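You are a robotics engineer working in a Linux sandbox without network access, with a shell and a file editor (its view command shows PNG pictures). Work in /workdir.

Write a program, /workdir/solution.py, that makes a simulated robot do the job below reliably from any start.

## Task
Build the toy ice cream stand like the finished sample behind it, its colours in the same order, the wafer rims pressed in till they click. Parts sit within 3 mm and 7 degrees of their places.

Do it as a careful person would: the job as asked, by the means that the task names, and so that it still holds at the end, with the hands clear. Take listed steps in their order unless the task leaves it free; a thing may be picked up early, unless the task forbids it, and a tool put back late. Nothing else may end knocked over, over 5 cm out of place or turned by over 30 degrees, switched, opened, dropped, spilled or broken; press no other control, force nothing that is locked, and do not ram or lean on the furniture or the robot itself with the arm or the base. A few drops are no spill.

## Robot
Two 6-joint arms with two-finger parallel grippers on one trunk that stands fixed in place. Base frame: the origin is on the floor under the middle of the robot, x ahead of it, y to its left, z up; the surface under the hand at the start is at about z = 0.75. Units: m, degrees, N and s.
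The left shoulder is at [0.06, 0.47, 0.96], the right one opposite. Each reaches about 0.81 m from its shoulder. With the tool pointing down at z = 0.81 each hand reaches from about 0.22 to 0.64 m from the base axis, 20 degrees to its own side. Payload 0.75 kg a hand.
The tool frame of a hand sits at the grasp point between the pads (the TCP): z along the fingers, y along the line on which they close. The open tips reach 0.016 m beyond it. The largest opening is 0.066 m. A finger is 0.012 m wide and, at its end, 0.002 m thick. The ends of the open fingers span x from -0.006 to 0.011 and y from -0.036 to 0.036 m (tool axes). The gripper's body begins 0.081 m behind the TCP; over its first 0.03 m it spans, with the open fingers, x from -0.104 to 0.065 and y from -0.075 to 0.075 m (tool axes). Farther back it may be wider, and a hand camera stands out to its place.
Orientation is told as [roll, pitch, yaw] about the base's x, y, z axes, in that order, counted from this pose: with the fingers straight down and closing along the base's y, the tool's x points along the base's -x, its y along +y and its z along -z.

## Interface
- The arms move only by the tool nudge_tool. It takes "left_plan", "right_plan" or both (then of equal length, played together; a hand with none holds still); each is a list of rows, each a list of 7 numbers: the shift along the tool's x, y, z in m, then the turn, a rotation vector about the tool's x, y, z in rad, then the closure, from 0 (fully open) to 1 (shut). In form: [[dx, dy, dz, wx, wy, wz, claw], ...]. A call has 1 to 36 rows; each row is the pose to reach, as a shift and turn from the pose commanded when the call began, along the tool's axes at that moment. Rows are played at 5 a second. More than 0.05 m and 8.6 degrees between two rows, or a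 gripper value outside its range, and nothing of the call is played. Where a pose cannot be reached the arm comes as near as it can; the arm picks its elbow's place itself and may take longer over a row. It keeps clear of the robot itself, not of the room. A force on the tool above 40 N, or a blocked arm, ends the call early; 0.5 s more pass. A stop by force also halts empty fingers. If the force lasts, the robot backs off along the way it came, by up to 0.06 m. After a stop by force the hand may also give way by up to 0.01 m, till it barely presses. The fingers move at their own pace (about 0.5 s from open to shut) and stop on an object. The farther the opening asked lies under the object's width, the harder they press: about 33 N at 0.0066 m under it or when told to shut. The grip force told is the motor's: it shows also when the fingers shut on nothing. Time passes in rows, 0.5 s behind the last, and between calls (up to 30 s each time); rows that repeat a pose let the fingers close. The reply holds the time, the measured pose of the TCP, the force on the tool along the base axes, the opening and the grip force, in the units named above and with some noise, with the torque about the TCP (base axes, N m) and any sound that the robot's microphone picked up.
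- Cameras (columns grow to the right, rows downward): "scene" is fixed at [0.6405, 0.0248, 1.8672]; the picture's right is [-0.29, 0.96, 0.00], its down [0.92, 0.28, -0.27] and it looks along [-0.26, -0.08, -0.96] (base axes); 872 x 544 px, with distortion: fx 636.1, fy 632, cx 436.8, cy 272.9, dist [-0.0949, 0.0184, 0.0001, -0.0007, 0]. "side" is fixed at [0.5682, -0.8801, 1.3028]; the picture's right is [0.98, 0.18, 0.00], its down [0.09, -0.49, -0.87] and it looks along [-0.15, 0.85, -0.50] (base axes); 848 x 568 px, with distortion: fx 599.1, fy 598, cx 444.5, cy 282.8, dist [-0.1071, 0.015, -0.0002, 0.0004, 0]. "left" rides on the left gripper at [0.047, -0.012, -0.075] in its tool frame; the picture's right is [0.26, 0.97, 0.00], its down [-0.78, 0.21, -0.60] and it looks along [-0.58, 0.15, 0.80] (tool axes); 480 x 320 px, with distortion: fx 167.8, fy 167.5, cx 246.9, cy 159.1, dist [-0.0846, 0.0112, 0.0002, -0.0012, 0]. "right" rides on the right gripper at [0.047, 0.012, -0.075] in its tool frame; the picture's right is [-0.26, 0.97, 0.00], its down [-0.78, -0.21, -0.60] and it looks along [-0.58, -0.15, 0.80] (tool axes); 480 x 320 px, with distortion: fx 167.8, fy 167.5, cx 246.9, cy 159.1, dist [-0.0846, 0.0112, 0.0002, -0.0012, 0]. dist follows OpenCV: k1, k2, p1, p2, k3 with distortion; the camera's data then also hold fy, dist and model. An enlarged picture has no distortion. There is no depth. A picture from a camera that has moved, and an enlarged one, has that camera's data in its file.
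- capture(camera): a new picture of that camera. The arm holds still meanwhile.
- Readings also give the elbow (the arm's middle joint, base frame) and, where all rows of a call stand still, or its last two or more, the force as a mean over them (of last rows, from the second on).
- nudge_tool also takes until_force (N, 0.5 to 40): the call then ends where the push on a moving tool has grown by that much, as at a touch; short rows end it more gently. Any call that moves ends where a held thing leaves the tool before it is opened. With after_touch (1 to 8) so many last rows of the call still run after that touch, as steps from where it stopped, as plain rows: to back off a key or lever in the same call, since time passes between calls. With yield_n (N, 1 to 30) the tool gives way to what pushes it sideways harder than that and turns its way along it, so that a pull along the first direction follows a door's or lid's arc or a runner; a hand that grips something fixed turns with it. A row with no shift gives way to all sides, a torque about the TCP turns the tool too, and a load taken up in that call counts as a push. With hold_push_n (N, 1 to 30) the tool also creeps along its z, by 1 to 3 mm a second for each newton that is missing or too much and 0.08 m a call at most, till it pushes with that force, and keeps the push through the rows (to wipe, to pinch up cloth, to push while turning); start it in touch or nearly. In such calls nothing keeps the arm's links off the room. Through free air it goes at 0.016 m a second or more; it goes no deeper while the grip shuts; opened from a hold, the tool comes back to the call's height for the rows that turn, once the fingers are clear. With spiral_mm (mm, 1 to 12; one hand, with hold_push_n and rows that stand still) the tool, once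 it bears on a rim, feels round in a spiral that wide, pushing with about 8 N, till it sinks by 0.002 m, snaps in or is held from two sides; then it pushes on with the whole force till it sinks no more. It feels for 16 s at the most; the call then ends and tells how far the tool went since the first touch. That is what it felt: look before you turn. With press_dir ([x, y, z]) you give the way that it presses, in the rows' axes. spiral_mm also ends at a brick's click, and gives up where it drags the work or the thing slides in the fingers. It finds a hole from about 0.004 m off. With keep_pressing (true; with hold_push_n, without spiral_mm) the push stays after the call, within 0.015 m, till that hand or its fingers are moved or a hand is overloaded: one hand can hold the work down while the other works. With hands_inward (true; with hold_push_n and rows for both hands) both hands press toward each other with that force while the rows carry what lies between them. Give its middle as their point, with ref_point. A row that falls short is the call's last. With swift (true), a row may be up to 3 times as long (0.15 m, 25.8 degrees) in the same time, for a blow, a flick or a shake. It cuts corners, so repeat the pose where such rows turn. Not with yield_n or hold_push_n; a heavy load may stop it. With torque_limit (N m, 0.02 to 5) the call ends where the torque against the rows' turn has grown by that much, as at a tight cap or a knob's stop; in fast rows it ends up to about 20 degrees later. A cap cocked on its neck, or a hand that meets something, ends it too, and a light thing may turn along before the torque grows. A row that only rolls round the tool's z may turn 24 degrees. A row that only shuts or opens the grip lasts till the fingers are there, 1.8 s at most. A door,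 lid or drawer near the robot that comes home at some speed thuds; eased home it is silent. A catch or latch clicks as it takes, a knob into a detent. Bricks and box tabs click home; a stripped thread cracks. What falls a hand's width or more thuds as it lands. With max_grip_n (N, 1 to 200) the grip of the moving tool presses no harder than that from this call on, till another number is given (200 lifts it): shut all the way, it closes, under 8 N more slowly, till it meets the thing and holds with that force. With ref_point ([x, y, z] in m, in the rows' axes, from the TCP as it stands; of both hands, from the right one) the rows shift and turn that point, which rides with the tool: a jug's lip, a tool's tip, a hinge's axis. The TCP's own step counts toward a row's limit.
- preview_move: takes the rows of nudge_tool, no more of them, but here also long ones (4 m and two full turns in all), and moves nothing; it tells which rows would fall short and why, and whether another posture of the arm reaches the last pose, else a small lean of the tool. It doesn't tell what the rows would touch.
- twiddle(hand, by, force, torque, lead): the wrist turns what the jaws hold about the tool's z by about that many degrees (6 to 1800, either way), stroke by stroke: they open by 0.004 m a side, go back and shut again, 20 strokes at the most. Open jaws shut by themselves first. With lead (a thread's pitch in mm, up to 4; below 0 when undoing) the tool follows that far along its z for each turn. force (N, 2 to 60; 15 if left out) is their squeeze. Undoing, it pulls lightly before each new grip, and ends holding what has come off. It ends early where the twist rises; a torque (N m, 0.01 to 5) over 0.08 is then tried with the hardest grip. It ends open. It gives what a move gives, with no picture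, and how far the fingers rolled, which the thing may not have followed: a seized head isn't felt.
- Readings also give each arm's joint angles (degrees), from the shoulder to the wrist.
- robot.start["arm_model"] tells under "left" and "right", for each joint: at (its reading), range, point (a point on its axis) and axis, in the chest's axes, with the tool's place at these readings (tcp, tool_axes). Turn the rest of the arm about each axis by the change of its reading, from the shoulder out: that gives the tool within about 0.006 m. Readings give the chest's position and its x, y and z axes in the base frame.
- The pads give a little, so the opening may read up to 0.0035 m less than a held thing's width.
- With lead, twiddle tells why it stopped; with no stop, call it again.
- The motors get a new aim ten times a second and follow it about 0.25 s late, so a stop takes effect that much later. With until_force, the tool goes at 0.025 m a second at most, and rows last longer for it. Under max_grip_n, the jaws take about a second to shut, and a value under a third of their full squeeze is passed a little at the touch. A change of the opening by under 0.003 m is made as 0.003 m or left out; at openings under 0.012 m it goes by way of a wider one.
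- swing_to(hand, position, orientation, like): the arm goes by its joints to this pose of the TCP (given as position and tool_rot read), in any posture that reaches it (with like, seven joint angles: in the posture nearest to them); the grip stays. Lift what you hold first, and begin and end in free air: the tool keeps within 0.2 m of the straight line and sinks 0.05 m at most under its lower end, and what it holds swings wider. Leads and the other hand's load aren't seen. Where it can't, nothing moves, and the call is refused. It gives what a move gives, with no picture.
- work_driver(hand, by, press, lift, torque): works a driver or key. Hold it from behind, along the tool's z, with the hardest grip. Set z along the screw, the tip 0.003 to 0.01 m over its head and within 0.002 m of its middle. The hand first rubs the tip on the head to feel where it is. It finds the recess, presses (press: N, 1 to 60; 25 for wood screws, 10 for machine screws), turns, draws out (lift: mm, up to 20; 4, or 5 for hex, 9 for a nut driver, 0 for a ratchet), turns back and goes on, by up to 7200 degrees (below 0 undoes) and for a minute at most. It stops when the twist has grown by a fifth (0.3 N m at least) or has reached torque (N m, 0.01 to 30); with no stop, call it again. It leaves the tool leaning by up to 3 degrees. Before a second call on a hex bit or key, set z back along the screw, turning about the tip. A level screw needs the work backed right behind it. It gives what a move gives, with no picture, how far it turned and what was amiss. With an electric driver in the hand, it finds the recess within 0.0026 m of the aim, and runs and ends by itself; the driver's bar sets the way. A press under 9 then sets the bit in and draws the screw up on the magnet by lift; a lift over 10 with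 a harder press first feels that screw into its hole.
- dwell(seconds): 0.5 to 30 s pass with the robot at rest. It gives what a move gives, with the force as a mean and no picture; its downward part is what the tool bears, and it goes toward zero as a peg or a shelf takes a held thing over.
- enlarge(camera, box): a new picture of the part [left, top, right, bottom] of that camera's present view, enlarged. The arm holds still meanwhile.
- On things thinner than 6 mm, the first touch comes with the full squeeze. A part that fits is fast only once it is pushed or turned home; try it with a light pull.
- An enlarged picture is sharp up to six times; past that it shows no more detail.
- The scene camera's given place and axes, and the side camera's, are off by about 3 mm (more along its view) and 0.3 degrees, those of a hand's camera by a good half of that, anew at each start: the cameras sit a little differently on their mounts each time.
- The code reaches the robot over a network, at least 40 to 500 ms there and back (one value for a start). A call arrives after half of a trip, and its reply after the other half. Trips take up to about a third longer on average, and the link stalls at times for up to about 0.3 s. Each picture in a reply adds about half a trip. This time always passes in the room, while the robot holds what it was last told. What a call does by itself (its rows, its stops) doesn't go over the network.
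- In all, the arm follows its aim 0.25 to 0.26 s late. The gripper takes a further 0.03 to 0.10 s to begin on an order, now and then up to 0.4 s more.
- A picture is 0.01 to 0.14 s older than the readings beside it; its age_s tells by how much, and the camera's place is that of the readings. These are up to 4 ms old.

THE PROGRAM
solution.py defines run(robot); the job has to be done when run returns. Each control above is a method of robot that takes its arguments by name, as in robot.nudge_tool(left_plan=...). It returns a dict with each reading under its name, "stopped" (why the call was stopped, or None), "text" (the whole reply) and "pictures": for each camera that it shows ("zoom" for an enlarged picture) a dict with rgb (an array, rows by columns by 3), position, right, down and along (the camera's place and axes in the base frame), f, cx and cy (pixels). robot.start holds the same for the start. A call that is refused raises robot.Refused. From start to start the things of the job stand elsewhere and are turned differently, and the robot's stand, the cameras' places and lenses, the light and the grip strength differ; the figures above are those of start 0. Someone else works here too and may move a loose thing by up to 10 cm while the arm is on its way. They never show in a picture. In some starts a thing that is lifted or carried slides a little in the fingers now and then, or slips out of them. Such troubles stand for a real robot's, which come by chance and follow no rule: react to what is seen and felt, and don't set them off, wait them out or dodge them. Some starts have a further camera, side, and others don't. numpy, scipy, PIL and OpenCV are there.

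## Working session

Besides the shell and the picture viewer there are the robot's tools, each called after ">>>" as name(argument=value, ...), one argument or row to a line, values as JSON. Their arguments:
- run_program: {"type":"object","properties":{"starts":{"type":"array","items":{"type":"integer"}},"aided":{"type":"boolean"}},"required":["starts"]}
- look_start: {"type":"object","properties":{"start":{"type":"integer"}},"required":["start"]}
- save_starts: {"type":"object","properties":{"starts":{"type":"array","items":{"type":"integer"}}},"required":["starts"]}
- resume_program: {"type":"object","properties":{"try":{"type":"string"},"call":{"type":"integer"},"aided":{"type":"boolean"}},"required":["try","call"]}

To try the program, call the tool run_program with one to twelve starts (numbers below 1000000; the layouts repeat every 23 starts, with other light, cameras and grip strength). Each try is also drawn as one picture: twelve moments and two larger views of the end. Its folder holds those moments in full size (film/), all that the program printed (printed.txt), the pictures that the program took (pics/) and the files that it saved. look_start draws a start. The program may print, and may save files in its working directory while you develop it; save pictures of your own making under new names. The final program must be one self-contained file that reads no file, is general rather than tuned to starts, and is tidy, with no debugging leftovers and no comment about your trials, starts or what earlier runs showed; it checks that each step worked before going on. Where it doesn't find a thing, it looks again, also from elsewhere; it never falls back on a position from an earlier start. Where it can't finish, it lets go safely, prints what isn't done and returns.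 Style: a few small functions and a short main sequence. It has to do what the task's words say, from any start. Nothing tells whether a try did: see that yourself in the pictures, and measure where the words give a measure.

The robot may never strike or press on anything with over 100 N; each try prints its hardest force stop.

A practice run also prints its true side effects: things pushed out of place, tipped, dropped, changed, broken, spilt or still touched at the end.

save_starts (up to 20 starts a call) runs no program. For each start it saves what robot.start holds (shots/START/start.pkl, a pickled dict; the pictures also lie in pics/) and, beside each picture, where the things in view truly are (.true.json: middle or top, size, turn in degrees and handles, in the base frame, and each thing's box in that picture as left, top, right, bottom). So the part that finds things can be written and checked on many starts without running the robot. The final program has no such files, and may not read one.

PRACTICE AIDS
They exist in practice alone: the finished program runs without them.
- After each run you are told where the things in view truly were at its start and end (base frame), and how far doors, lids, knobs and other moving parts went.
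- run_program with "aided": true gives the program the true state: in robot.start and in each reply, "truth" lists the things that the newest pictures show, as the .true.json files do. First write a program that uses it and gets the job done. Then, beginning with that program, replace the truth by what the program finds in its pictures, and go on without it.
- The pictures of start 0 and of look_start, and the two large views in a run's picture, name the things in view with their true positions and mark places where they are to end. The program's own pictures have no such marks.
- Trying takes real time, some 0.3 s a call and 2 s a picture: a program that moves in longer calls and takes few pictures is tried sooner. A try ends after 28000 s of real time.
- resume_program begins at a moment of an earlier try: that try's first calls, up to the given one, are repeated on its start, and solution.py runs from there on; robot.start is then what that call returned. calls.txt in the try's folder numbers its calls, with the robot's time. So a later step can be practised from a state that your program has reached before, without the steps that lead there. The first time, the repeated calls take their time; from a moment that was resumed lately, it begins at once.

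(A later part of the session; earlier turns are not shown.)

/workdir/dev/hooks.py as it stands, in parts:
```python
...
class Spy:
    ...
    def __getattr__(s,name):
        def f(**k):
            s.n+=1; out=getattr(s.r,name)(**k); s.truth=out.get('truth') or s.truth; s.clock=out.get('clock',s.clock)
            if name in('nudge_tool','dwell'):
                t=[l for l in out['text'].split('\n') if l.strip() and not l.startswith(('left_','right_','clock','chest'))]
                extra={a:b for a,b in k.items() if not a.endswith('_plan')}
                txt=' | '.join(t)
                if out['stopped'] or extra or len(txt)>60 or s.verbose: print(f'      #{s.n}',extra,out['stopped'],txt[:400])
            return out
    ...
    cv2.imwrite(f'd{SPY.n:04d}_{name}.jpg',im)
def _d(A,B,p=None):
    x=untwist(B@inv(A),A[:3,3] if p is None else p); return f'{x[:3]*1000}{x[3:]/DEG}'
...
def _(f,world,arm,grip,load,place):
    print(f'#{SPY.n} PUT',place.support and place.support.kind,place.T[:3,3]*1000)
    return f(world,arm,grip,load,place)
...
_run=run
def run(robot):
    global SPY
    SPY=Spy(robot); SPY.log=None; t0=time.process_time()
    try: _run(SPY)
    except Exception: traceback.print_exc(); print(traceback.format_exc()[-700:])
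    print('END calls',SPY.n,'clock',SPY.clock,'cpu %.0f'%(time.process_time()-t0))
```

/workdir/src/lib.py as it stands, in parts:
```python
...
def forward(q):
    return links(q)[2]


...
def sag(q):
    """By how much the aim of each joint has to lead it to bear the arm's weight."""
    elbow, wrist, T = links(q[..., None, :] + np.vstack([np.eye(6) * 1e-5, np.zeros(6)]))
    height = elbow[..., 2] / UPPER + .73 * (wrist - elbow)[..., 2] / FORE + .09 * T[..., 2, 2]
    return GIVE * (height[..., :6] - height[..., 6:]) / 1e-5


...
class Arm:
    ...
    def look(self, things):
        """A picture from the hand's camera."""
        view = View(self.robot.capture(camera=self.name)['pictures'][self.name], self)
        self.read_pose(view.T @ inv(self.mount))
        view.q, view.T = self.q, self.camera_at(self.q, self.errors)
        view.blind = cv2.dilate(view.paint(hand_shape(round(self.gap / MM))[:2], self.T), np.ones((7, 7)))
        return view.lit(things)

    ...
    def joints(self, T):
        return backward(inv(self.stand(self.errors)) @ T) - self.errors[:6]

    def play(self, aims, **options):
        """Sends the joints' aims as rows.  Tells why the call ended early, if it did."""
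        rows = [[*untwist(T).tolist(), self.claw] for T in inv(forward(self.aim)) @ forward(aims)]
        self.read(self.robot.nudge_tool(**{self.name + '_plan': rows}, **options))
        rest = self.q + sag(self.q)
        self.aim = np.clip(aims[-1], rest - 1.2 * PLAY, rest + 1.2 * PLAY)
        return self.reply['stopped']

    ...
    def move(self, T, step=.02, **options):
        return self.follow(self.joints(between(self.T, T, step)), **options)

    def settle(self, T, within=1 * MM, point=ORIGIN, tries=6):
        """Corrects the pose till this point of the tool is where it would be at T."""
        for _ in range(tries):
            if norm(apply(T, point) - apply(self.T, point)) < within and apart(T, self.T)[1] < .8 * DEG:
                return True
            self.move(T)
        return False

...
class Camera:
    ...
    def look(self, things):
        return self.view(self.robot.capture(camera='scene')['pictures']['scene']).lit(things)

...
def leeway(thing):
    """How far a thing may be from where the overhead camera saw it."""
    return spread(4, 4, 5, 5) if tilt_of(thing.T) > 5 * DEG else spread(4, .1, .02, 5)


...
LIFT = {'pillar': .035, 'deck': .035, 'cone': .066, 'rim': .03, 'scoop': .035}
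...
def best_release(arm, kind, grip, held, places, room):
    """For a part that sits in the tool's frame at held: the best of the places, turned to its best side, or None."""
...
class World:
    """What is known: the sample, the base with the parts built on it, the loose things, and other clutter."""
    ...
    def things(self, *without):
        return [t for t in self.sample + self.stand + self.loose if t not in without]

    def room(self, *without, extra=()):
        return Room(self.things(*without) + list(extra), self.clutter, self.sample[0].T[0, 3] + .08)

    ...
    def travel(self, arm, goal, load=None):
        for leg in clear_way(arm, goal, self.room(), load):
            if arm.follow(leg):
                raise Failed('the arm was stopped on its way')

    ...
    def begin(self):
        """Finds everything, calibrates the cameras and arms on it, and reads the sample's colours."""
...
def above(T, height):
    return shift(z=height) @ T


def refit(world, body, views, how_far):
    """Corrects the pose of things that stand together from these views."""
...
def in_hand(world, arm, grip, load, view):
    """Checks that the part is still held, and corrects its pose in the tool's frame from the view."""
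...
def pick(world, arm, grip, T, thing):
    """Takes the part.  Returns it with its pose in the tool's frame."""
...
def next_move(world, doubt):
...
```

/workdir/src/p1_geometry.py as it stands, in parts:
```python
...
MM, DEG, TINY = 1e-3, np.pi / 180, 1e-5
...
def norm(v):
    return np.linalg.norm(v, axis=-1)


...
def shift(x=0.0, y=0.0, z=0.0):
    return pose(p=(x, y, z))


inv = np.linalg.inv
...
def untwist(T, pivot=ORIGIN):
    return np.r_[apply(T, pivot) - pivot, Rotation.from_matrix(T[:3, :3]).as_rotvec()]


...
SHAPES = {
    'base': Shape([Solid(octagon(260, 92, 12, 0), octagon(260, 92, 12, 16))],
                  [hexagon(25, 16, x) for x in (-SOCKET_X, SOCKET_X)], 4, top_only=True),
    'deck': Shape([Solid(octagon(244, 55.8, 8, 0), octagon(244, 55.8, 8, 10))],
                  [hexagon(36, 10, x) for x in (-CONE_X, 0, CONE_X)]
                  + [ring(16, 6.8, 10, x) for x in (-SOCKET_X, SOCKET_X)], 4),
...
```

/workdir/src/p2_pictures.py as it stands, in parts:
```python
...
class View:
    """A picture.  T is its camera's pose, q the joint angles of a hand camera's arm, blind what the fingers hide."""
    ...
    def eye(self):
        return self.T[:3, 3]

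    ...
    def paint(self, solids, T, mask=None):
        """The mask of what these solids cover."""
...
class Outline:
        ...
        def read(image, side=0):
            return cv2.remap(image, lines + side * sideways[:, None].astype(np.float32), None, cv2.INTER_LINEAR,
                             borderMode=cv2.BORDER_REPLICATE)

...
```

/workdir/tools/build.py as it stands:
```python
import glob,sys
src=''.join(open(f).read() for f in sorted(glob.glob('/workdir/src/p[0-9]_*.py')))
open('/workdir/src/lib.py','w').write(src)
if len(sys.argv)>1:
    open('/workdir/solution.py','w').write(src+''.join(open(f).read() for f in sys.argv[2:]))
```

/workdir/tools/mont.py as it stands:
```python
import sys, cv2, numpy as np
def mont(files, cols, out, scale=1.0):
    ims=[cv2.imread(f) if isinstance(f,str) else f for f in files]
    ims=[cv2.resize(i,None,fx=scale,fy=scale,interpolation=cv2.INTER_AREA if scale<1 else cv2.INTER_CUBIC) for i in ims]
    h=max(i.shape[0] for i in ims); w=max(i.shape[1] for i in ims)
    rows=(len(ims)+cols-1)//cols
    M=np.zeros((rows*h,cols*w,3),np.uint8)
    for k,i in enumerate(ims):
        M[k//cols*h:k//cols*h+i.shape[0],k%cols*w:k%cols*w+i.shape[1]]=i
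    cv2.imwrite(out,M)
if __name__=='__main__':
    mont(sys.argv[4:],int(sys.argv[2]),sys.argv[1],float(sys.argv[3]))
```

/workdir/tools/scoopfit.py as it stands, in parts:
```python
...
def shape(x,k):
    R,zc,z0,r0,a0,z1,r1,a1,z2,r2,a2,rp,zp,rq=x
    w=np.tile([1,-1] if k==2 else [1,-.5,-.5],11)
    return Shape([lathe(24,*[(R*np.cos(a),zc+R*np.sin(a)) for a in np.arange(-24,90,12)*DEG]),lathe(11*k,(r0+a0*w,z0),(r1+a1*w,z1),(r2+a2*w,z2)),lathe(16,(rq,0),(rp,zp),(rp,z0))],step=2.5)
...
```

```bash
cd /workdir; sed -i "s/if l.strip() and not l.startswith((/if l.strip() and 'allow a turn' not in l and not l.startswith((/" dev/hooks.py; grep -v "None .* joints allow a turn about the tool's z of: \[[-0-9., ]*\]$" runs/011_start6/printed.txt | head -120 | cut -c1-260; wc -l src/p*.py
```

```text
   #63 survey new: [('cone', [630.0, 134.0, 762.0], 71), ('cone', [432.0, 71.0, 762.0], 71), ('cone', [425.0, 189.0, 763.0], 72)] missing []
      TRUE base [0.507, 0.05, 0.758] -90.0
#63 t=100 PICK pillar red [ 288.1 -107.7  790. ] tilt 0 left w 23.8 lean 20 tool 20 q [-70.   53.5  56.4   3.7  50.5   7.6]
   #69 refit pillar [-0.   0.2  0. ][-0.  -0.  -0.3] share 0.73
   #71 refit pillar [0.6 0.6 0. ][-0. -0. -0.] share 0.67
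   #79 in_hand gap 23.0/23.8 [-1.   0.9 -1.2][ 0.2 -0.9  0.1] share 1.00
#79 PUT base [507.9 158.  754.2]
   #83 in_hand gap 23.0/23.8 [-0.2  0.1  0.3][0.1 0.3 0. ] share 0.97
   #83 refit base [ 0.6 -0.3  0. ][-0.  0. -0.] share 0.84
   #83 lower q [-38.2  34.1  84.6   9.2  42.   -6.3]
      #84 at [ 0.3 -1.6 20.4][-0.4 -0.3 -0.2] F [ 0.7 -1.2  1.5] gap 23.0
      #85 at [-0.2 -0.  16.6][ 0.  -0.1 -0.1] F [-4.4  3.7  2. ] gap 23.0
      #86 at [ 3.9 -2.1 11.8][-0.6 -1.1  0.4] F [-3.2  1.8 15.3] gap 23.0
      #87 at [ 6.7 -4.  11.6][-0.9 -1.4 -0.2] F [-8.6  6.3 20.1] gap 23.0
      #88 at [ 7.1 -4.3 11.6][-1.  -1.4 -0.2] F [-6.6  6.2 26.1] gap 23.0
   #94 survey new: [] missing []
      TRUE base [0.505, 0.052, 0.758] -89.0 pi(-126,-26,28;21,90)
#94 t=169 PICK pillar red [ 355.8 -109.7  790.1] tilt 0 right w 23.8 lean -10 tool 10 q [  52.7   29.3  100.8   -5.1   38.6 -166.2]
   #99 refit pillar [-0.   0.1 -0. ][-0.  -0.  -0.6] share 0.86
   #101 refit pillar [-0.  -0.1 -0. ][-0.  -0.   0.3] share 0.79
   #107 in_hand gap 23.0/23.8 [-1.7  0.3 -1.3][0.5 0.  0. ] share 1.00
#107 PUT base [505.9 -55.9 754.3]
   #112 in_hand gap 23.0/23.8 [ 0.8  0.1 -0.9][ 0.5 -0.1  0.1] share 0.55
   #112 refit base [-0.2 -0.1  0. ][0.  0.  0.1] share 0.75
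   #112 lower q [  44.8   54.3   45.1   -5.    70.  -166.1]
      #113 at [ 0.4  3.1 16.2][0.4 0.  0.1] F [ 0.5 -0.6  1.3] gap 23.0
      #114 at [-0.4 -0.1 13.5][-0.2  0.1 -0. ] F [ 2.9  3.2 -0.2] gap 23.0
      #115 at [-1.4 -0.6 11.6][-0.3  0.2 -0. ] F [ 7.3  8.4 -2. ] gap 23.0
      #116 at [ 0.2  0.4 15.7][-0.2  0.  -0.1] F [ 2.9  3.5 -2.5] gap 23.0
      #117 at [-1.1 -0.7  1.9][ 0.1 -0.1  0. ] F [-5.7 -5.4  1.6] gap 23.0
      #118 at [-0.7 -0.3  1.5][ 0.   0.1 -0. ] F [-9.6 -9.3  2.3] gap 23.0
      #119 at [0.4 0.7 1.4][-0.   0.2 -0. ] F [-4.6 -4.3  1.4] gap 23.0
   #124 survey new: [] missing []
      TRUE base [0.507, 0.054, 0.758] -89.0 pi(108,0,44;0,0) pi(-126,-28,28;21,90)
#124 t=214 PICK deck teal [304.8  65.  756.8] tilt 0 left w 55.8 lean -20 tool 20 q [-63.7  55.   60.9  11.2  83.7  17.9]
   #129 refit deck [0.1 0.  0.1][0. 0. 0.] share 1.00
   #131 refit deck [0.1 0.  0.1][ 0.  0. -0.] share 1.00
   #137 in_hand gap 55.3/55.8 [0.4 0.6 0.2][0.2 0.  0.1] share 1.00
#137 PUT base [504.9  52.  818.3]
   #145 in_hand gap 55.2/55.8 [-0.7  0.   6.7][ 0.2 -0.8  0.1] share 0.99
   #145 refit base [1.6 1.1 0. ][ 0.  -0.   0.4] share 0.87
   #145 lower q [ -39.8   49.8   50.2  -11.2   68.7 -121.5]
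      #146 at [ 0.5 -0.5 20.8][0.  0.1 0.1] F [ 7.2 -7.2 -1.4] gap 55.2
      #147 at [-0.  -0.4 18.4][-0.1  0.1  0.1] F [ 6.8 -5.8 -2.3] gap 55.2
      #148 at [-1.4  0.6 18.1][ 0.1  0.4 -0. ] F [ 5.  -4.9 -2.9] gap 55.2
      #149 at [-0.1 -0.3 18.9][-0.1  0.1  0.1] F [ 2.8 -3.6 -3.4] gap 55.2
      #150 at [ 0.2 -0.4 19.2][-0.2 -0.1  0.1] F [ 9.7 -8.  -3.2] gap 55.2
      #151 at [-0.2  1.3 18.3][ 0.2 -0.1  0. ] F [ 3.6 -2.2 -1.8] gap 55.2
      #152 at [-0.7  1.2 18.5][ 0.2  0.1 -0. ] F [-0.2  0.7 -3.3] gap 55.2
      #153 at [ 1.6 -0.5 12.2][-0.3 -0.7 -0.1] F [ 1.2 -1.   1.6] gap 55.2
      #154 at [-0.9  0.1 -1.2][-0.   0.2  0. ] F [-1.7  1.9  0.5] gap 55.2
      #155 at [ 1.5 -2.2  4.1][-0.4 -0.1 -0.1] F [-6.5  5.1 -1.2] gap 55.2
   #159 survey new: [] missing []
      TRUE base [0.507, 0.054, 0.758] -89.0 de(-3,4,60;1,10) pi(106,3,45;0,6) pi(-127,-28,28;21,90)
#159 t=262 PICK cone brown [432.2  71.1 762.4] tilt 71 left w 54.8 lean 50 tool 21 q [ -48.2   35.9   97.5    2.3   25.8 -168.6]
   #165 refit cone [0.  0.  0.8][-0.2  0.3  0.1] share 0.99
   #167 refit cone [ 0.  -0.   0.2][-0.  0.  0.] share 0.96
   #172 in_hand gap 51.4/54.8 [2.8 1.2 1.2][-0.5  0.6  0.4] share 0.99
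#172 PUT base [507.6 -14.9 776.3]
   #176 in_hand gap 51.2/54.8 [-1.   0.7  1.8][-1.   0.5 -0.3] share 0.79
   #176 refit base [-7.7  3.2 -0. ][0.  0.  8.1] share 0.68
   #176 lower q [-45.7  38.2  74.5 -28.3  21.4  43.9]
      #177 at [-0.3  0.  20.8][ 0.2  0.2 -0.1] F [ 1.8 -0.2  2.1] gap 51.2
      #178 at [ 0.2  0.9 19.2][-0.   0.   0.3] F [ 1.7 -0.7  0.2] gap 51.1
      #179 at [-0.8 -0.4 19.8][-0.2  0.2  0.1] F [-2.9  2.5  0.8] gap 51.1
      #180 at [ 0.3  0.9 19.3][ 0.3 -0.2 -0. ] F [-3.4  2.5  0.2] gap 51.1
      #181 at [ 0.3 -0.5 20.4][-0.2 -0.1  0. ] F [-0.8  0.9  0.2] gap 51.2
      #182 at [-0.7  0.3 19.4][0.1 0.2 0.1] F [-4.3  4.1  0.5] gap 51.1
      #183 at [ 0.9 -1.2 21.4][-0.5 -0.2  0.2] F [ 1.1 -1.8  0.6] gap 51.1
      #184 at [ 0.8 -0.1  2.5][-0.  -0.5 -0.1] F [-1.7  1.3  4.9] gap 51.1
      #185 at [ 0.1 -0.5  2.7][ 0.2 -0.1 -0.2] F [-4.   3.3  4. ] gap 51.1
      #186 at [ 0.2 -1.4  2.4][-0.2 -0.1 -0.1] F [ 1.9 -1.4  4.9] gap 51.1
   #191 survey new: [] missing []
      TRUE base [0.507, 0.054, 0.758] -89.0 de(-1,0,60;1,9) pi(107,1,44;1,2) pi(-126,-28,28;21,90) co(68,-0,58;0,9)
#191 t=313 PICK cone brown [424.6 189.3 762.7] tilt 72 left w 54.8 lean 30 tool 42 q [-60.1  49.1  80.2  45.6  74.2  51.1]
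   #196 refit cone [ 0.  -0.1  0.3][-1.2 -0.3  0.4] share 0.84
   #199 refit cone [-0.1  0.  -0. ][ 0.4  0.5 -0.1] share 0.73
   #204 in_hand gap 51.0/54.8 [0.9 1.2 2.6][-0.8  0.7  0.5] share 0.98
#204 PUT base [505.5 123.4 776.2]
   #210 in_hand gap 51.0/54.8 [-0.1  0.   0.2][-0.1 -0.1  0.2] share 0.74
   #210 refit base [-0.5 -1.5  0. ][-0.   0.   0.1] share 0.53
   #210 lower q [-35.8  27.8  84.1 -13.8  41.8  38.1]
      #211 at [ 2.1  0.1 23.5][-0.4 -0.5  0.4] F [ 0.5 -0.4  2.8] gap 51.0
      #212 at [-0.4  1.2 19.2][ 0.1  0.2 -0. ] F [-5.6  4.3  0.9] gap 51.0
      #213 at [-0.3  0.3 19.7][ 0.2  0.  -0.1] F [-1.7  1.9 -1.1] gap 51.0
      #214 at [ 0.8 -2.2  0.8][-0.1  0.1 -0.3] F [ 0.4 -0.4  1.2] gap 51.0
      #215 at [-0.5  0.6 -4.1][0.1 0.  0.2] F [ 5.2 -3.1 -2.7] gap 51.0
      #216 at [-2.5  0.8 -3.9][ 0.2  0.4 -0.1] F [-0.2  0.8 -3.2] gap 51.0
   #220 survey new: [] missing []
      TRUE base [0.507, 0.054, 0.758] -89.0 de(-1,0,60;1,9) pi(107,1,44;2,2) pi(-126,-28,28;21,90) co(-70,-2,50;-4,17) co(68,-0,58;1,9)
Traceback (most recent call last):
  File "solution.py", line 1430, in run
    try: _run(SPY)
         ~~~~^^^^^
  File "solution.py", line 1337, in run
    (arm, grip, T, place), thing, slot = next_move(world, 0)
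    ^^^^^^^^^^^^^^^^^^^^^
TypeError: cannot unpack non-iterable NoneType object
Traceback (most recent call last):
  File "solution.py", line 1430, in run
    try: _run(SPY)
         ~~~~^^^^^
  File "solution.py", line 1337, in run
    (arm, grip, T, place), thing, slot = next_move(world, 0)
    ^^^^^^^^^^^^^^^^^^^^^
TypeError: cannot unpack non-iterable NoneType object

END calls 220 clock 357.3 cpu 45
  263 src/p1_geometry.py
  245 src/p2_pictures.py
  178 src/p3_arm.py
  160 src/p4_finding.py
   59 src/p5_calibration.py
  183 src/p6_planning.py
  143 src/p7_world.py
  113 src/p8_job.py
 1344 total
```

```bash
cd /workdir; cat > tools/dm.py <<'E'
import sys,glob,cv2; sys.path[:0]=['/workdir/tools']
from mont import mont
# dm.py RUNDIR cols scale pattern...
d=glob.glob('/workdir/runs/'+sys.argv[1]+'*')[0]
fs=[f for p in sys.argv[4:] for f in sorted(glob.glob(d+'/**/d'+p+'*.jpg',recursive=True))]
print([f.split('/')[-1][1:-4] for f in fs]); mont(fs,int(sys.argv[2]),'/workdir/v/a.png',float(sys.argv[3]))
E
ls runs/011_start6 | head -50 | tr '\n' ' '; python tools/dm.py 011 3 .66 '*hand_'
```

```text
calls.txt d0063_survey.jpg d0069_refit_pillar.jpg d0071_refit_pillar.jpg d0079_hand_pillar.jpg d0083_hand_pillar.jpg d0083_refit_base.jpg d0094_survey.jpg d0099_refit_pillar.jpg d0101_refit_pillar.jpg d0107_hand_pillar.jpg d0112_hand_pillar.jpg d0112_refit_base.jpg d0124_survey.jpg d0129_refit_deck.jpg d0131_refit_deck.jpg d0137_hand_deck.jpg d0145_hand_deck.jpg d0145_refit_base.jpg d0159_survey.jpg d0165_refit_cone.jpg d0167_refit_cone.jpg d0172_hand_cone.jpg d0176_hand_cone.jpg d0176_refit_base.jpg d0191_survey.jpg d0196_refit_cone.jpg d0199_refit_cone.jpg d0204_hand_cone.jpg d0210_hand_cone.jpg d0210_refit_base.jpg d0220_survey.jpg film film.png pics printed.txt solution.py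 state0063.pkl state0094.pkl state0124.pkl state0159.pkl state0191.pkl ['0079_hand_pillar', '0083_hand_pillar', '0107_hand_pillar', '0112_hand_pillar', '0137_hand_deck', '0145_hand_deck', '0172_hand_cone', '0176_hand_cone', '0204_hand_cone', '0210_hand_cone']
```

View /workdir/v/a.png

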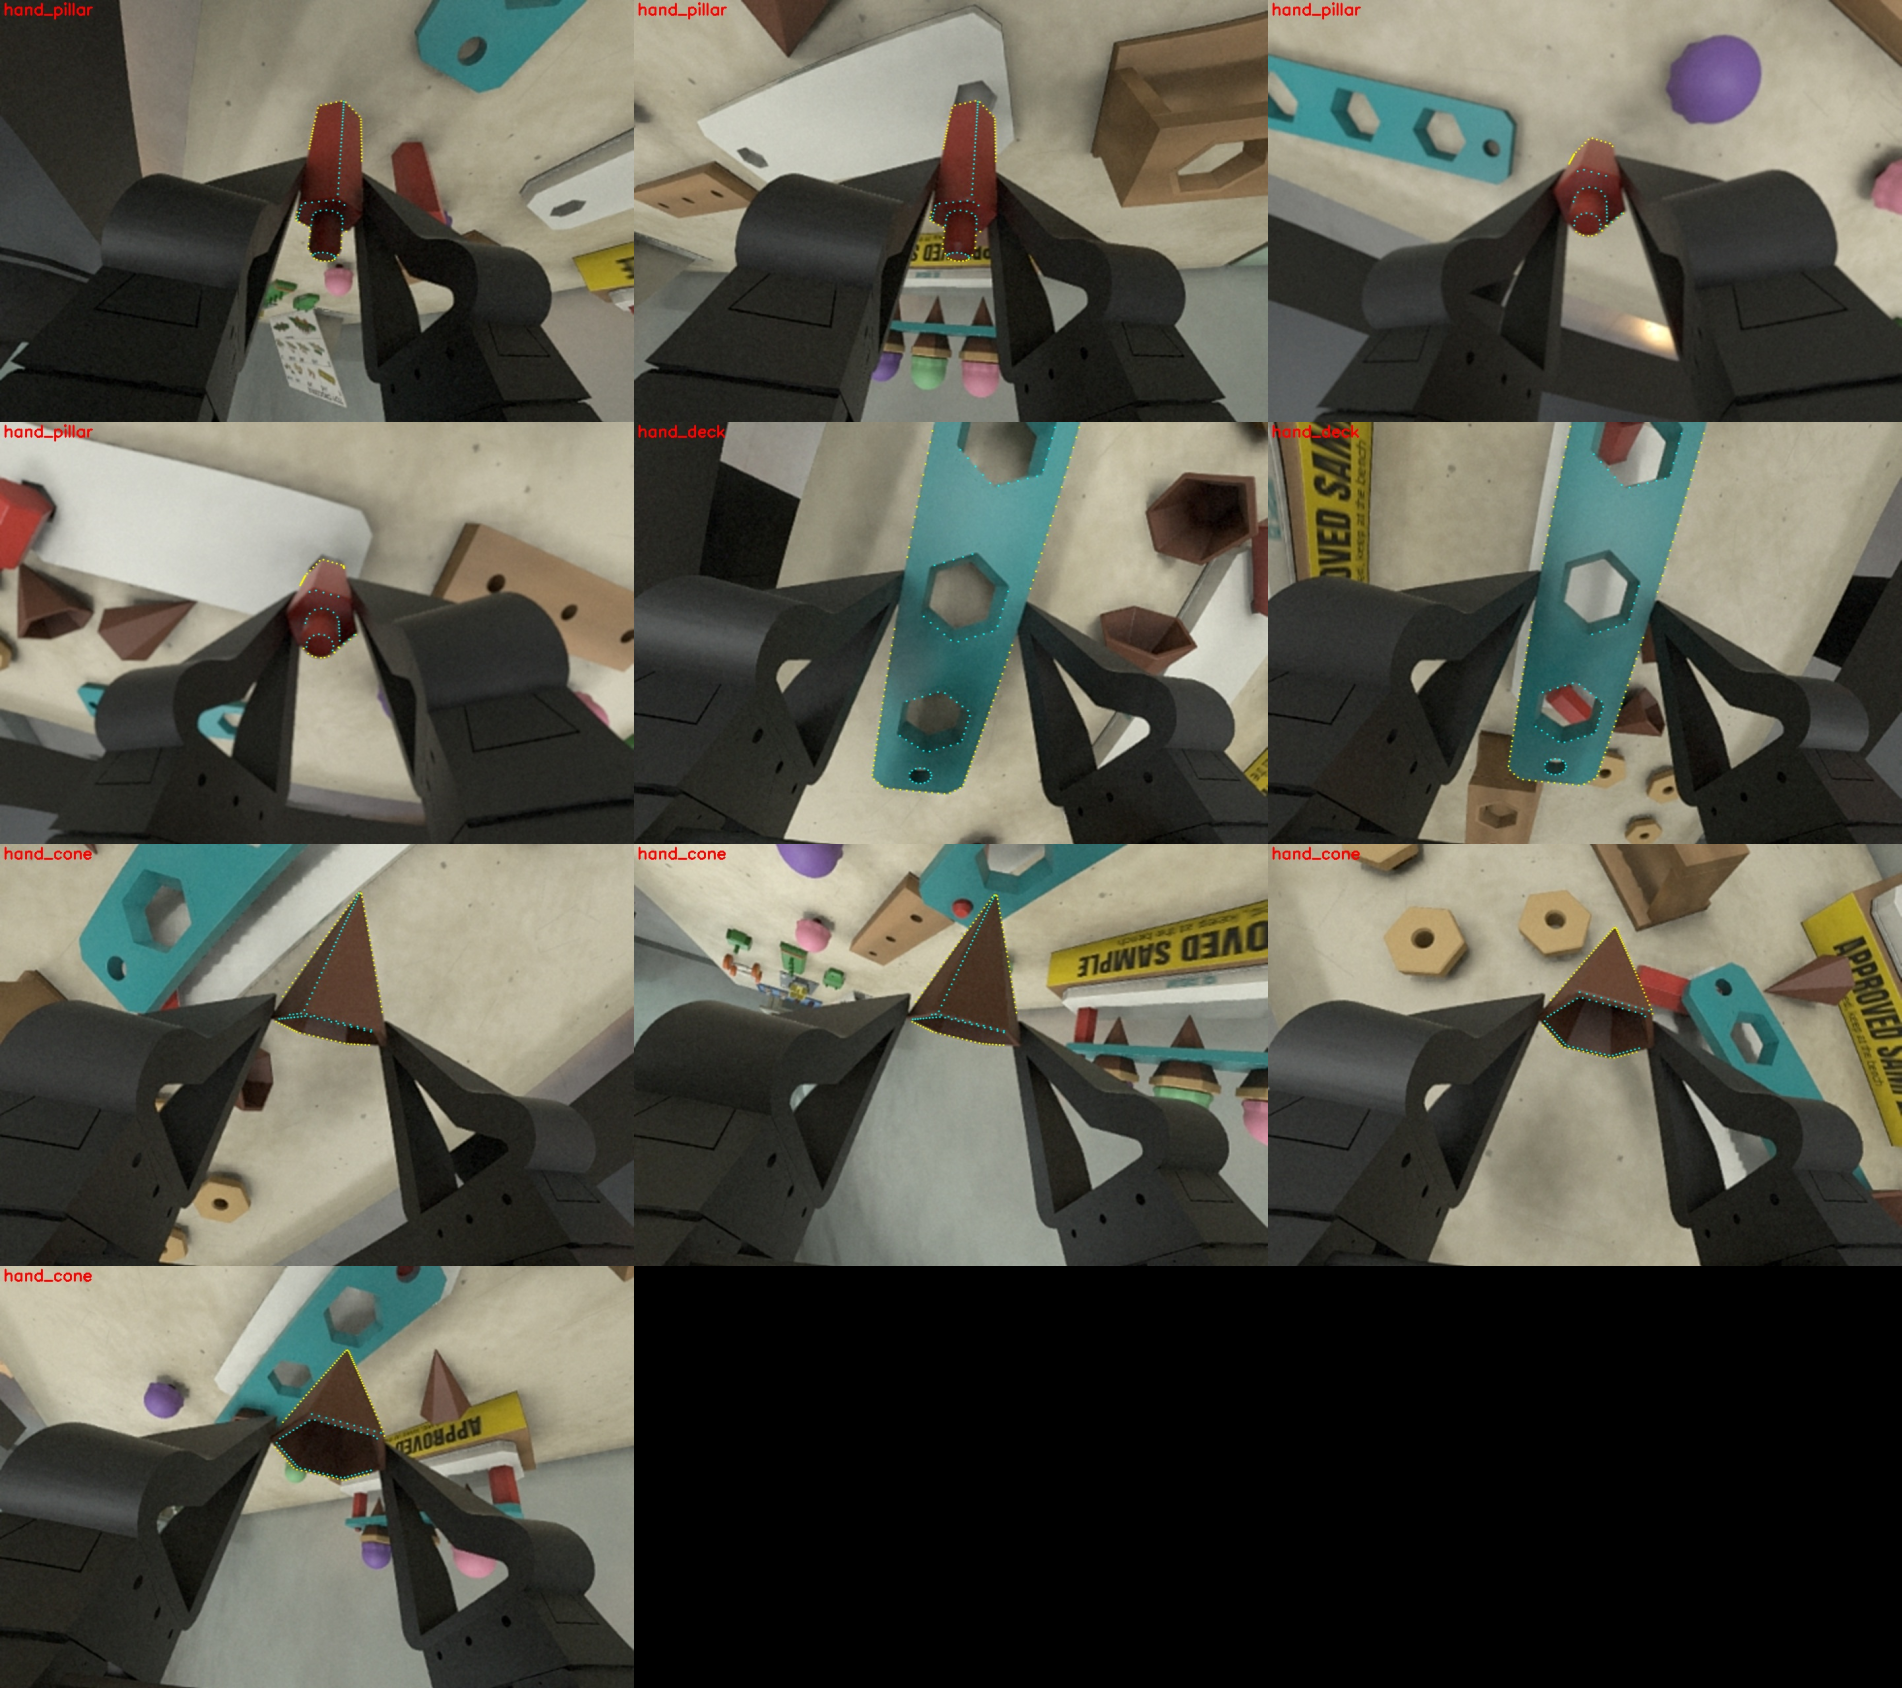

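```bash
cd /workdir; python - <<'E'
s=open('dev/hooks.py').read()
s=s.replace("def _d(A,B,p=None):",'''class _P(pickle.Pickler):
    def persistent_id(s,o):
        if o is SPY: return ('spy',)
        if isinstance(o,type) and globals().get(o.__name__) is o: return ('cls',o.__name__)
        if isinstance(o,Shape): return ('shape',[k for k in SHAPES if SHAPES[k] is o][0])
class _U(pickle.Unpickler):
    def persistent_load(s,p): return SPY if p[0]=='spy' else globals()[p[1]] if p[0]=='cls' else SHAPES[p[1]]
View.__getstate__=lambda s:{**s.__dict__,'memory':{},'rgb':s.rgb.astype(np.uint8)}
def _vs(s,d): s.__dict__.update(d); s.rgb=s.rgb.astype(np.float32)
View.__setstate__=_vs
def save_state(tag,*a):
    with open(f'{tag}{SPY.n:04d}.pkl','wb') as f: _P(f).dump((SPY.world,*a))
def load_state(path):
    out=_U(open(path,'rb')).load(); SPY.world=out[0]; SPY.n=int(path[-8:-4]); return out
@(lambda g:setattr(World,'__init__',(lambda f:lambda s,r:(f(s,r),setattr(SPY,'world',s))[0])(World.__init__)))
def _(): pass
def _d(A,B,p=None):''')
import re
s=re.sub(r"    pickle.dump\(dict\(things.*\n","    save_state('pick',arm,grip,T,thing)\n",s)
s=s.replace("    print(f'#{SPY.n} PUT'","    save_state('put',arm,grip,load,place)\n    print(f'#{SPY.n} PUT'")
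s=s.replace("    except Exception: traceback.print_exc(); print(","    except Exception: print(")
s=s.replace("    try: _run(SPY)","    try: globals().get('experiment',_run)(SPY)")
open('dev/hooks.py','w').write(s)
E
cat > dev/x1.py <<'E'

def experiment(robot):
    world=World(robot); world.begin()
    (arm, grip, T, place), thing, slot = next_move(world, 0)
    load = pick(world, arm, grip, T, thing)
    insertions(world,arm,grip,load,place)
def insertions(world,arm,grip,load,place):
    save_state('put',arm,grip,load,place)
    place = best_release(arm, load.kind, grip, load.T, [place], world.room())
    world.travel(arm, arm.joints(above(place.T, LIFT[load.kind]) @ inv(load.T)), load)
    for off in [(0,0),(1.5,0),(0,1.5),(-1.5,0),(0,-1.5),(2,2),(-3,1)]:
        SPY.log=None
        arm.move(above(place.T, LIFT[load.kind]) @ inv(load.T),.006)
        view = arm.look(world.things()); in_hand(world, arm, grip, load, view)
        view.blind |= cv2.dilate(view.paint(load.shape.solids, arm.T @ load.T), np.ones((5, 5)))
        refit(world, world.stand, [view], leeway(place.support))
        T=shift(off[0]*MM,off[1]*MM)@place.T@inv(load.T)
        arm.move(above(T,.016),.006); arm.settle(above(T,.014),1*MM,load.T[:3,3],3)
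        SPY.log=(arm,load,place); print('TRY',off,_d(place.T,arm.T@load.T)); t0=SPY.clock
        arm.play(np.array([arm.aim]*3),hold_push_n=8,spiral_mm=4,press_dir=(-arm.T[2,:3]).tolist()); print('took',SPY.clock-t0)
        arm.move(above(arm.T,.02),.004)
E
python tools/build.py x dev/hooks.py dev/x1.py
```

```text
(no output)
```

>>> run_program(
  starts=[6],
  aided=true,
)

```text
start 6: the program ran to its end; ended at 229 s after 113 calls; force stops 0; side effects: ice pillar is still touched; picture: runs/012_start6/film.png
truly, at the start (base frame, m): stand base middle [0.507, 0.05, 0.758], turned -90.0 degrees; cone deck middle [0.304, 0.064, 0.755], turned -79.0 degrees; stand pillar middle [0.356, -0.11, 0.79], turned 100.0 degrees; stand pillar middle [0.289, -0.109, 0.79], turned 167.0 degrees; wafer cone middle [0.423, 0.188, 0.762], turned -65.0 degrees; ice cream scoop middle [0.448, -0.339, 0.776], turned 96.0 degrees; wafer cone middle [0.629, 0.134, 0.762], turned 75.0 degrees; ice cream scoop middle [0.671, -0.165, 0.776], turned 54.0 degrees; wafer cone middle [0.432, 0.07, 0.762], turned -171.0 degrees; ice cream scoop middle [0.425, -0.153, 0.776], turned 109.0 degrees; wafer rim middle [0.329, 0.389, 0.758], turned -104.0 degrees; wafer rim middle [0.332, 0.286, 0.758], turned -88.0 degrees; wafer rim middle [0.427, 0.265, 0.758], turned -70.0 degrees; wooden cone stand middle [0.537, 0.35, 0.783], turned -90.0 degrees; peg board middle [0.537, -0.25, 0.759], turned -90.0 degrees
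truly, at the end (base frame, m): stand base middle [0.492, 0.061, 0.77], turned -84.0 degrees; cone deck middle [0.304, 0.064, 0.755], turned -79.0 degrees; stand pillar middle [0.356, -0.11, 0.79], turned 100.0 degrees; stand pillar middle [0.484, 0.165, 0.817], turned -147.0 degrees; wafer cone middle [0.423, 0.189, 0.762], turned -66.0 degrees; ice cream scoop middle [0.448, -0.339, 0.776], turned 96.0 degrees; wafer cone middle [0.629, 0.134, 0.762], turned 75.0 degrees; ice cream scoop middle [0.671, -0.165, 0.776], turned 54.0 degrees; wafer cone middle [0.428, 0.071, 0.762], turned -177.0 degrees; ice cream scoop middle [0.425, -0.153, 0.776], turned 109.0 degrees; wafer rim middle [0.329, 0.389, 0.758], turned -104.0 degrees; wafer rim middle [0.332, 0.286, 0.758], turned -88.0 degrees; wafer rim middle [0.427, 0.265, 0.758], turned -70.0 degrees; wooden cone stand middle [0.537, 0.35, 0.783], turned -90.0 degrees; approved sample middle [0.752, 0.05, 0.846], turned -90.0 degrees; crocodile tail middle [0.324, -0.6, 0.77], turned -94.0 degrees
44270998154, 0.0038558509236430714, 0.9401012862818026]} None the left tool went since the first touch: [-0.0002, -0.0007, -0.0001]
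      #96 at [ 6.4 -4.  12.1][ 0.  -1.6  0.3] F [-4.1  8.4 10.8] gap 23.0
took 17.900000000000006
      #97 at [ -6.8 -13.5  13.5][0.4 0.2 0.2] F [-1.   0.4 -2.9] gap 23.0
   #99 in_hand gap 23.0/23.8 [ 0.  -0.  -0.2][-0.   0.2 -0.1] share 0.98
   #99 refit base [0.1 0.2 0. ][-0.   0.  -0.1] share 0.69
TRY (0, 1.5) [ 0.9  1.4 13.6][-0.  -0.2  0.1]
      #104 {'hold_push_n': 8, 'spiral_mm': 4, 'press_dir': [0.34246339296501754, 0.0052577881735512725, 0.9395164608150357]} stopped in row 3 (left hand): it sank and bears again, or is held from two sides; the commanded pose is now the measured one the left tool went since the first touch: [-0.0079, 0.0023, -0.0119] | stopped in row 3 (left hand): it sank and bears again, or is held from two sides; the commanded pose is now the measured one
      #104 at [-5.4  2.2  0.2][-0.4 -0.3  0.3] F [ 0.6 -2.1  2.5] gap 23.0
took 8.300000000000011
      #105 at [-8.7  3.9  9.3][-0.2  0.3  0.3] F [ 2.4 -2.6 -4.5] gap 23.0
   #107 in_hand gap 23.0/23.8 [-0.2  0.   0.2][ 0.   1.1 -0.1] share 0.98
   #107 refit base [-6.1  4.2  0. ][-0.   0.   2.8] share 0.85
TRY (-1.5, 0) [-2.1  0.7 13.9][ 0.3 -0.  -0. ]
      #110 {'hold_push_n': 8, 'spiral_mm': 4, 'press_dir': [0.3558548652267433, 0.0012863352502187995, 0.9345403470348832]} None the left tool went since the first touch: [-0.0003, -0.0001, -0.0003]
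      #110 at [ 2.7 -1.1 -0.2][-1.  -1.8  1.6] F [1.8 0.  8.5] gap 23.0
took 18.5
      #111 at [-6.5  2.2  0.3][0.  0.  1.2] F [ 4.5 -3.7 -1.5] gap 23.0
   #113 in_hand gap 23.0/23.8 [-0.2 -0.1 -2. ][-0.3 -2.   1. ] share 0.84
   #113 refit base [0. 0. 0.][-0.  0.  0.] share 0.31
~~~~~~~~~~~~~~~^^^^^
  File "solution.py", line 1455, in experiment
    insertions(world,arm,grip,load,place)
    ~~~~~~~~~~^^^^^^^^^^^^^^^^^^^^^^^^^^^
  File "solution.py", line 1465, in insertions
    refit(world, world.stand, [view], leeway(place.support))
    ~~~~~^^^^^^^^^^^^^^^^^^^^^^^^^^^^^^^^^^^^^^^^^^^^^^^^^^^
  File "solution.py", line 1392, in <lambda>
    h=lambda *a,**k: g(f,*a,**k)
                     ~^^^^^^^^^^
  File "solution.py", line 1399, in _
    try: f(world,body,views,how_far,*a)
         ~^^^^^^^^^^^^^^^^^^^^^^^^^^^^^
  File "solution.py", line 1248, in refit
    raise Failed(f'the {body[0].kind} is not where it was')
<run_path>.Failed: the base is not where it was

END calls 113 clock 228.4 cpu 35
```

```bash
cd /workdir; cut -c1-420 runs/012_start6/printed.txt | tail -n +7
```

```text
   #84 in_hand gap 23.0/23.8 [ 0.9 -0.   2.3][-0.5 -0.1  0.5] share 1.00
   #84 refit base [ 0.3 -0.5  0. ][-0.  0. -0.] share 0.80
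TRY (0, 0) [ 0.1  0.1 13.9][ 0.2 -0.2 -0.5]
      #88 {'hold_push_n': 8, 'spiral_mm': 4, 'press_dir': [0.3286578617133711, 0.0013460238544114086, 0.9444480918260026]} stopped in row 3 (left hand): it sank and bears again, or is held from two sides; the commanded pose is now the measured one the left tool went since the first touch: [0.0006, -0.0001, -0.0101] | stopped in row 3 (left hand): it sank and bears again, or is held from two sides; the commanded pose 
      #88 at [2.7 0.6 0.4][ 0.2 -0.3 -0.5] F [-1.8  1.9  3.6] gap 23.0
took 3.1999999999999886
      #89 at [0.7 1.8 9.6][ 0.6  0.4 -0.3] F [ 1.2 -0.7 -4. ] gap 23.0
   #91 in_hand gap 23.0/23.8 [-0.2  0.   0.3][0.1 0.5 0.2] share 0.97
   #91 refit base [-0.3  0.5  0. ][-0.   0.   0.2] share 0.80
TRY (1.5, 0) [ 2.4 -0.5 14.2][-0.  -0.4 -0.2]
      #96 {'hold_push_n': 8, 'spiral_mm': 4, 'press_dir': [0.34087344270998154, 0.0038558509236430714, 0.9401012862818026]} None the left tool went since the first touch: [-0.0002, -0.0007, -0.0001]
      #96 at [ 6.4 -4.  12.1][ 0.  -1.6  0.3] F [-4.1  8.4 10.8] gap 23.0
took 17.900000000000006
      #97 at [ -6.8 -13.5  13.5][0.4 0.2 0.2] F [-1.   0.4 -2.9] gap 23.0
   #99 in_hand gap 23.0/23.8 [ 0.  -0.  -0.2][-0.   0.2 -0.1] share 0.98
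   #99 refit base [0.1 0.2 0. ][-0.   0.  -0.1] share 0.69
TRY (0, 1.5) [ 0.9  1.4 13.6][-0.  -0.2  0.1]
      #104 {'hold_push_n': 8, 'spiral_mm': 4, 'press_dir': [0.34246339296501754, 0.0052577881735512725, 0.9395164608150357]} stopped in row 3 (left hand): it sank and bears again, or is held from two sides; the commanded pose is now the measured one the left tool went since the first touch: [-0.0079, 0.0023, -0.0119] | stopped in row 3 (left hand): it sank and bears again, or is held from two sides; the commanded pos
      #104 at [-5.4  2.2  0.2][-0.4 -0.3  0.3] F [ 0.6 -2.1  2.5] gap 23.0
took 8.300000000000011
      #105 at [-8.7  3.9  9.3][-0.2  0.3  0.3] F [ 2.4 -2.6 -4.5] gap 23.0
   #107 in_hand gap 23.0/23.8 [-0.2  0.   0.2][ 0.   1.1 -0.1] share 0.98
   #107 refit base [-6.1  4.2  0. ][-0.   0.   2.8] share 0.85
TRY (-1.5, 0) [-2.1  0.7 13.9][ 0.3 -0.  -0. ]
      #110 {'hold_push_n': 8, 'spiral_mm': 4, 'press_dir': [0.3558548652267433, 0.0012863352502187995, 0.9345403470348832]} None the left tool went since the first touch: [-0.0003, -0.0001, -0.0003]
      #110 at [ 2.7 -1.1 -0.2][-1.  -1.8  1.6] F [1.8 0.  8.5] gap 23.0
took 18.5
      #111 at [-6.5  2.2  0.3][0.  0.  1.2] F [ 4.5 -3.7 -1.5] gap 23.0
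   #113 in_hand gap 23.0/23.8 [-0.2 -0.1 -2. ][-0.3 -2.   1. ] share 0.84
   #113 refit base [0. 0. 0.][-0.  0.  0.] share 0.31
~~~~~~~~~~~~~~~^^^^^
  File "solution.py", line 1455, in experiment
    insertions(world,arm,grip,load,place)
    ~~~~~~~~~~^^^^^^^^^^^^^^^^^^^^^^^^^^^
  File "solution.py", line 1465, in insertions
    refit(world, world.stand, [view], leeway(place.support))
    ~~~~~^^^^^^^^^^^^^^^^^^^^^^^^^^^^^^^^^^^^^^^^^^^^^^^^^^^
  File "solution.py", line 1392, in <lambda>
    h=lambda *a,**k: g(f,*a,**k)
                     ~^^^^^^^^^^
  File "solution.py", line 1399, in _
    try: f(world,body,views,how_far,*a)
         ~^^^^^^^^^^^^^^^^^^^^^^^^^^^^^
  File "solution.py", line 1248, in refit
    raise Failed(f'the {body[0].kind} is not where it was')
<run_path>.Failed: the base is not where it was

END calls 113 clock 228.4 cpu 35
```

```bash
cd /workdir; ls runs/012_start6/*.pkl; sed -n 76,86p runs/012_start6/calls.txt | cut -c1-150
cat > dev/x2.py <<'E'

def experiment(robot):
    world,arm,grip,load,place=load_state(glob.glob('/workdir/runs/012_start6/put*.pkl')[0])
    place = best_release(arm, load.kind, grip, load.T, [place], world.room())
    world.travel(arm, arm.joints(above(place.T, .05) @ inv(load.T)), load)
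    arm.move(above(place.T, .03) @ inv(load.T),.006)
    np.set_printoptions(precision=2)
    def raw(d,n=1):
        new=arm.aim+np.array(d)*DEG
        rows=[[*untwist(inv(forward(arm.aim))@forward(new)).tolist(),arm.claw]]*n
        arm.read(robot.nudge_tool(**{arm.name+'_plan':rows})); arm.aim=new
    def centre(): raw((arm.q+sag(arm.q)-arm.aim)/DEG)
    for j,step,n in ((4,.06,9),(3,.06,9),(1,.1,12),(2,.1,12),(0,.1,9)):
        centre(); q0=arm.q; a0=arm.aim; T0=arm.T; print('joint',j); out=[]; P=[]
        for s in [1]*n+[-1]*(n+n//2):
            raw(np.eye(6)[j]*s*step); out.append((arm.q-q0)/DEG); P.append(arm.T[:3,3]-T0[:3,3])
        out=np.array(out); print(out[:,j]); print(' others range',np.ptp(out,axis=0)); print(' tcp',norm(np.array(P))*1000)
import glob
E
python tools/build.py x dev/hooks.py dev/x2.py
```

```text
runs/012_start6/pick0063.pkl
runs/012_start6/put0080.pkl
76 141.6 s nudge_tool
77 142.5 s nudge_tool
78 143.8 s nudge_tool
79 145.6 s nudge_tool
80 145.8 s capture
81 147.7 s nudge_tool
82 150.9 s nudge_tool
83 151.8 s nudge_tool
84 151.9 s capture
85 153.7 s nudge_tool
86 154.5 s nudge_tool
```

>>> resume_program(
  try="012_start6",
  call=80,
  aided=true,
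)

```text
start 6: the program ran to its end; ended at 265 s after 134 calls; force stops 0; side effects: ice pillar is still touched; picture: runs/013_start6/film.png
truly, at the start (base frame, m): stand base middle [0.507, 0.05, 0.758], turned -90.0 degrees; cone deck middle [0.304, 0.064, 0.755], turned -79.0 degrees; stand pillar middle [0.356, -0.11, 0.79], turned 100.0 degrees; stand pillar middle [0.289, -0.109, 0.79], turned 167.0 degrees; wafer cone middle [0.423, 0.188, 0.762], turned -65.0 degrees; ice cream scoop middle [0.448, -0.339, 0.776], turned 96.0 degrees; wafer cone middle [0.629, 0.134, 0.762], turned 75.0 degrees; ice cream scoop middle [0.671, -0.165, 0.776], turned 54.0 degrees; wafer cone middle [0.432, 0.07, 0.762], turned -171.0 degrees; ice cream scoop middle [0.425, -0.153, 0.776], turned 109.0 degrees; wafer rim middle [0.329, 0.389, 0.758], turned -104.0 degrees; wafer rim middle [0.332, 0.286, 0.758], turned -88.0 degrees; wafer rim middle [0.427, 0.265, 0.758], turned -70.0 degrees; wooden cone stand middle [0.537, 0.35, 0.783], turned -90.0 degrees; peg board middle [0.537, -0.25, 0.759], turned -90.0 degrees
truly, at the end (base frame, m): stand base middle [0.507, 0.05, 0.758], turned -90.0 degrees; cone deck middle [0.304, 0.064, 0.755], turned -79.0 degrees; stand pillar middle [0.356, -0.11, 0.79], turned 100.0 degrees; stand pillar middle [0.509, 0.15, 0.824], turned -150.0 degrees; wafer cone middle [0.423, 0.188, 0.762], turned -65.0 degrees; ice cream scoop middle [0.448, -0.339, 0.776], turned 96.0 degrees; wafer cone middle [0.629, 0.134, 0.762], turned 75.0 degrees; ice cream scoop middle [0.671, -0.165, 0.776], turned 54.0 degrees; wafer cone middle [0.432, 0.07, 0.762], turned -171.0 degrees; ice cream scoop middle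 [0.425, -0.153, 0.776], turned 109.0 degrees; wafer rim middle [0.329, 0.389, 0.758], turned -104.0 degrees; wafer rim middle [0.332, 0.286, 0.758], turned -88.0 degrees; wafer rim middle [0.427, 0.265, 0.758], turned -70.0 degrees; wooden cone stand middle [0.537, 0.35, 0.783], turned -90.0 degrees; approved sample middle [0.752, 0.05, 0.846], turned -90.0 degrees; crocodile tail middle [0.324, -0.6, 0.77], turned -94.0 degrees
joint 4
[ 0.13  0.17  0.18  0.04  0.06  0.07  0.07  0.07  0.05  0.05  0.04  0.02  0.01  0.16  0.17  0.2   0.23  0.11  0.12  0.22  0.26 -0.45]
 others range [0.06 0.07 0.31 0.37 0.71 0.31]
 tcp [0.29 0.24 0.35 0.35 0.46 0.5  0.5  0.5  0.4  0.4  0.41 0.27 0.32 0.41 0.34 0.41 0.5  0.61 0.62 1.2  1.35 2.73]
joint 3
[-0.   -0.    0.12  0.32  0.32  0.34  0.35  0.35  0.35  0.35  0.35  0.35  0.35  0.35  0.3   0.3   0.3   0.3   0.3   0.3  -0.55 -0.55]
 others range [0.07 0.06 0.13 0.9  0.49 0.16]
 tcp [0.14 0.17 0.36 0.82 0.82 0.84 0.84 0.84 0.84 0.85 0.85 0.85 0.9  0.9  0.91 0.91 0.94 0.94 1.02 1.02 2.83 2.83]
joint 1
[0.01 0.06 0.05 0.02 0.01 0.02 0.35 0.36 0.4  0.54 0.61 0.82 0.92 0.96 0.94 0.94 0.94 0.94 0.94 0.93 0.91 0.92 0.9  0.88 0.9  0.87 0.8  0.78 0.72 0.63]
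 others range [0.06 0.95 0.47 0.38 1.07 0.24]
 tcp [0.1  0.44 0.64 1.34 1.52 1.78 3.91 3.91 3.97 4.91 4.71 8.12 8.71 7.66 6.88 6.98 6.98 7.43 7.26 7.26 7.37 7.6  7.52 7.1  6.99 6.98 7.12 6.92 6.34 4.74]
joint 2
[ 0.02  0.02  0.19  0.18  0.21  0.23  0.38  0.48  0.42  0.8   0.82  1.04  1.07  1.02  1.01  0.97  0.84  0.9   0.78  0.86  0.66  0.39  0.28  0.22  0.26 -0.14 -0.17 -0.09 -0.14 -0.19]
 others range [0.1  0.09 1.26 0.43 0.69 0.42]
 tcp [0.31 0.29 0.62 0.99 1.15 1.51 2.37 2.73 2.89 5.82 6.5  7.98 8.1  8.59 8.39 8.22 7.65 7.41 6.71 6.59 5.88 4.1  3.59 3.05 2.58 0.49 0.25 1.06 1.2  1.35]
joint 0
[-0.   -0.   -0.01  0.01  0.02  0.23  0.26  0.38  0.5   0.52  0.51  0.52  0.55  0.55  0.54  0.53  0.5   0.35  0.3   0.14  0.06 -0.05]
 others range [0.6  0.14 0.26 0.45 0.78 0.46]
 tcp [0.14 0.28 0.23 0.34 0.31 1.7  2.78 3.98 5.09 5.15 5.1  5.13 5.27 4.68 4.28 4.23 3.96 2.87 3.04 1.33 0.95 1.12]
END calls 214 clock 265.2 cpu 0
```

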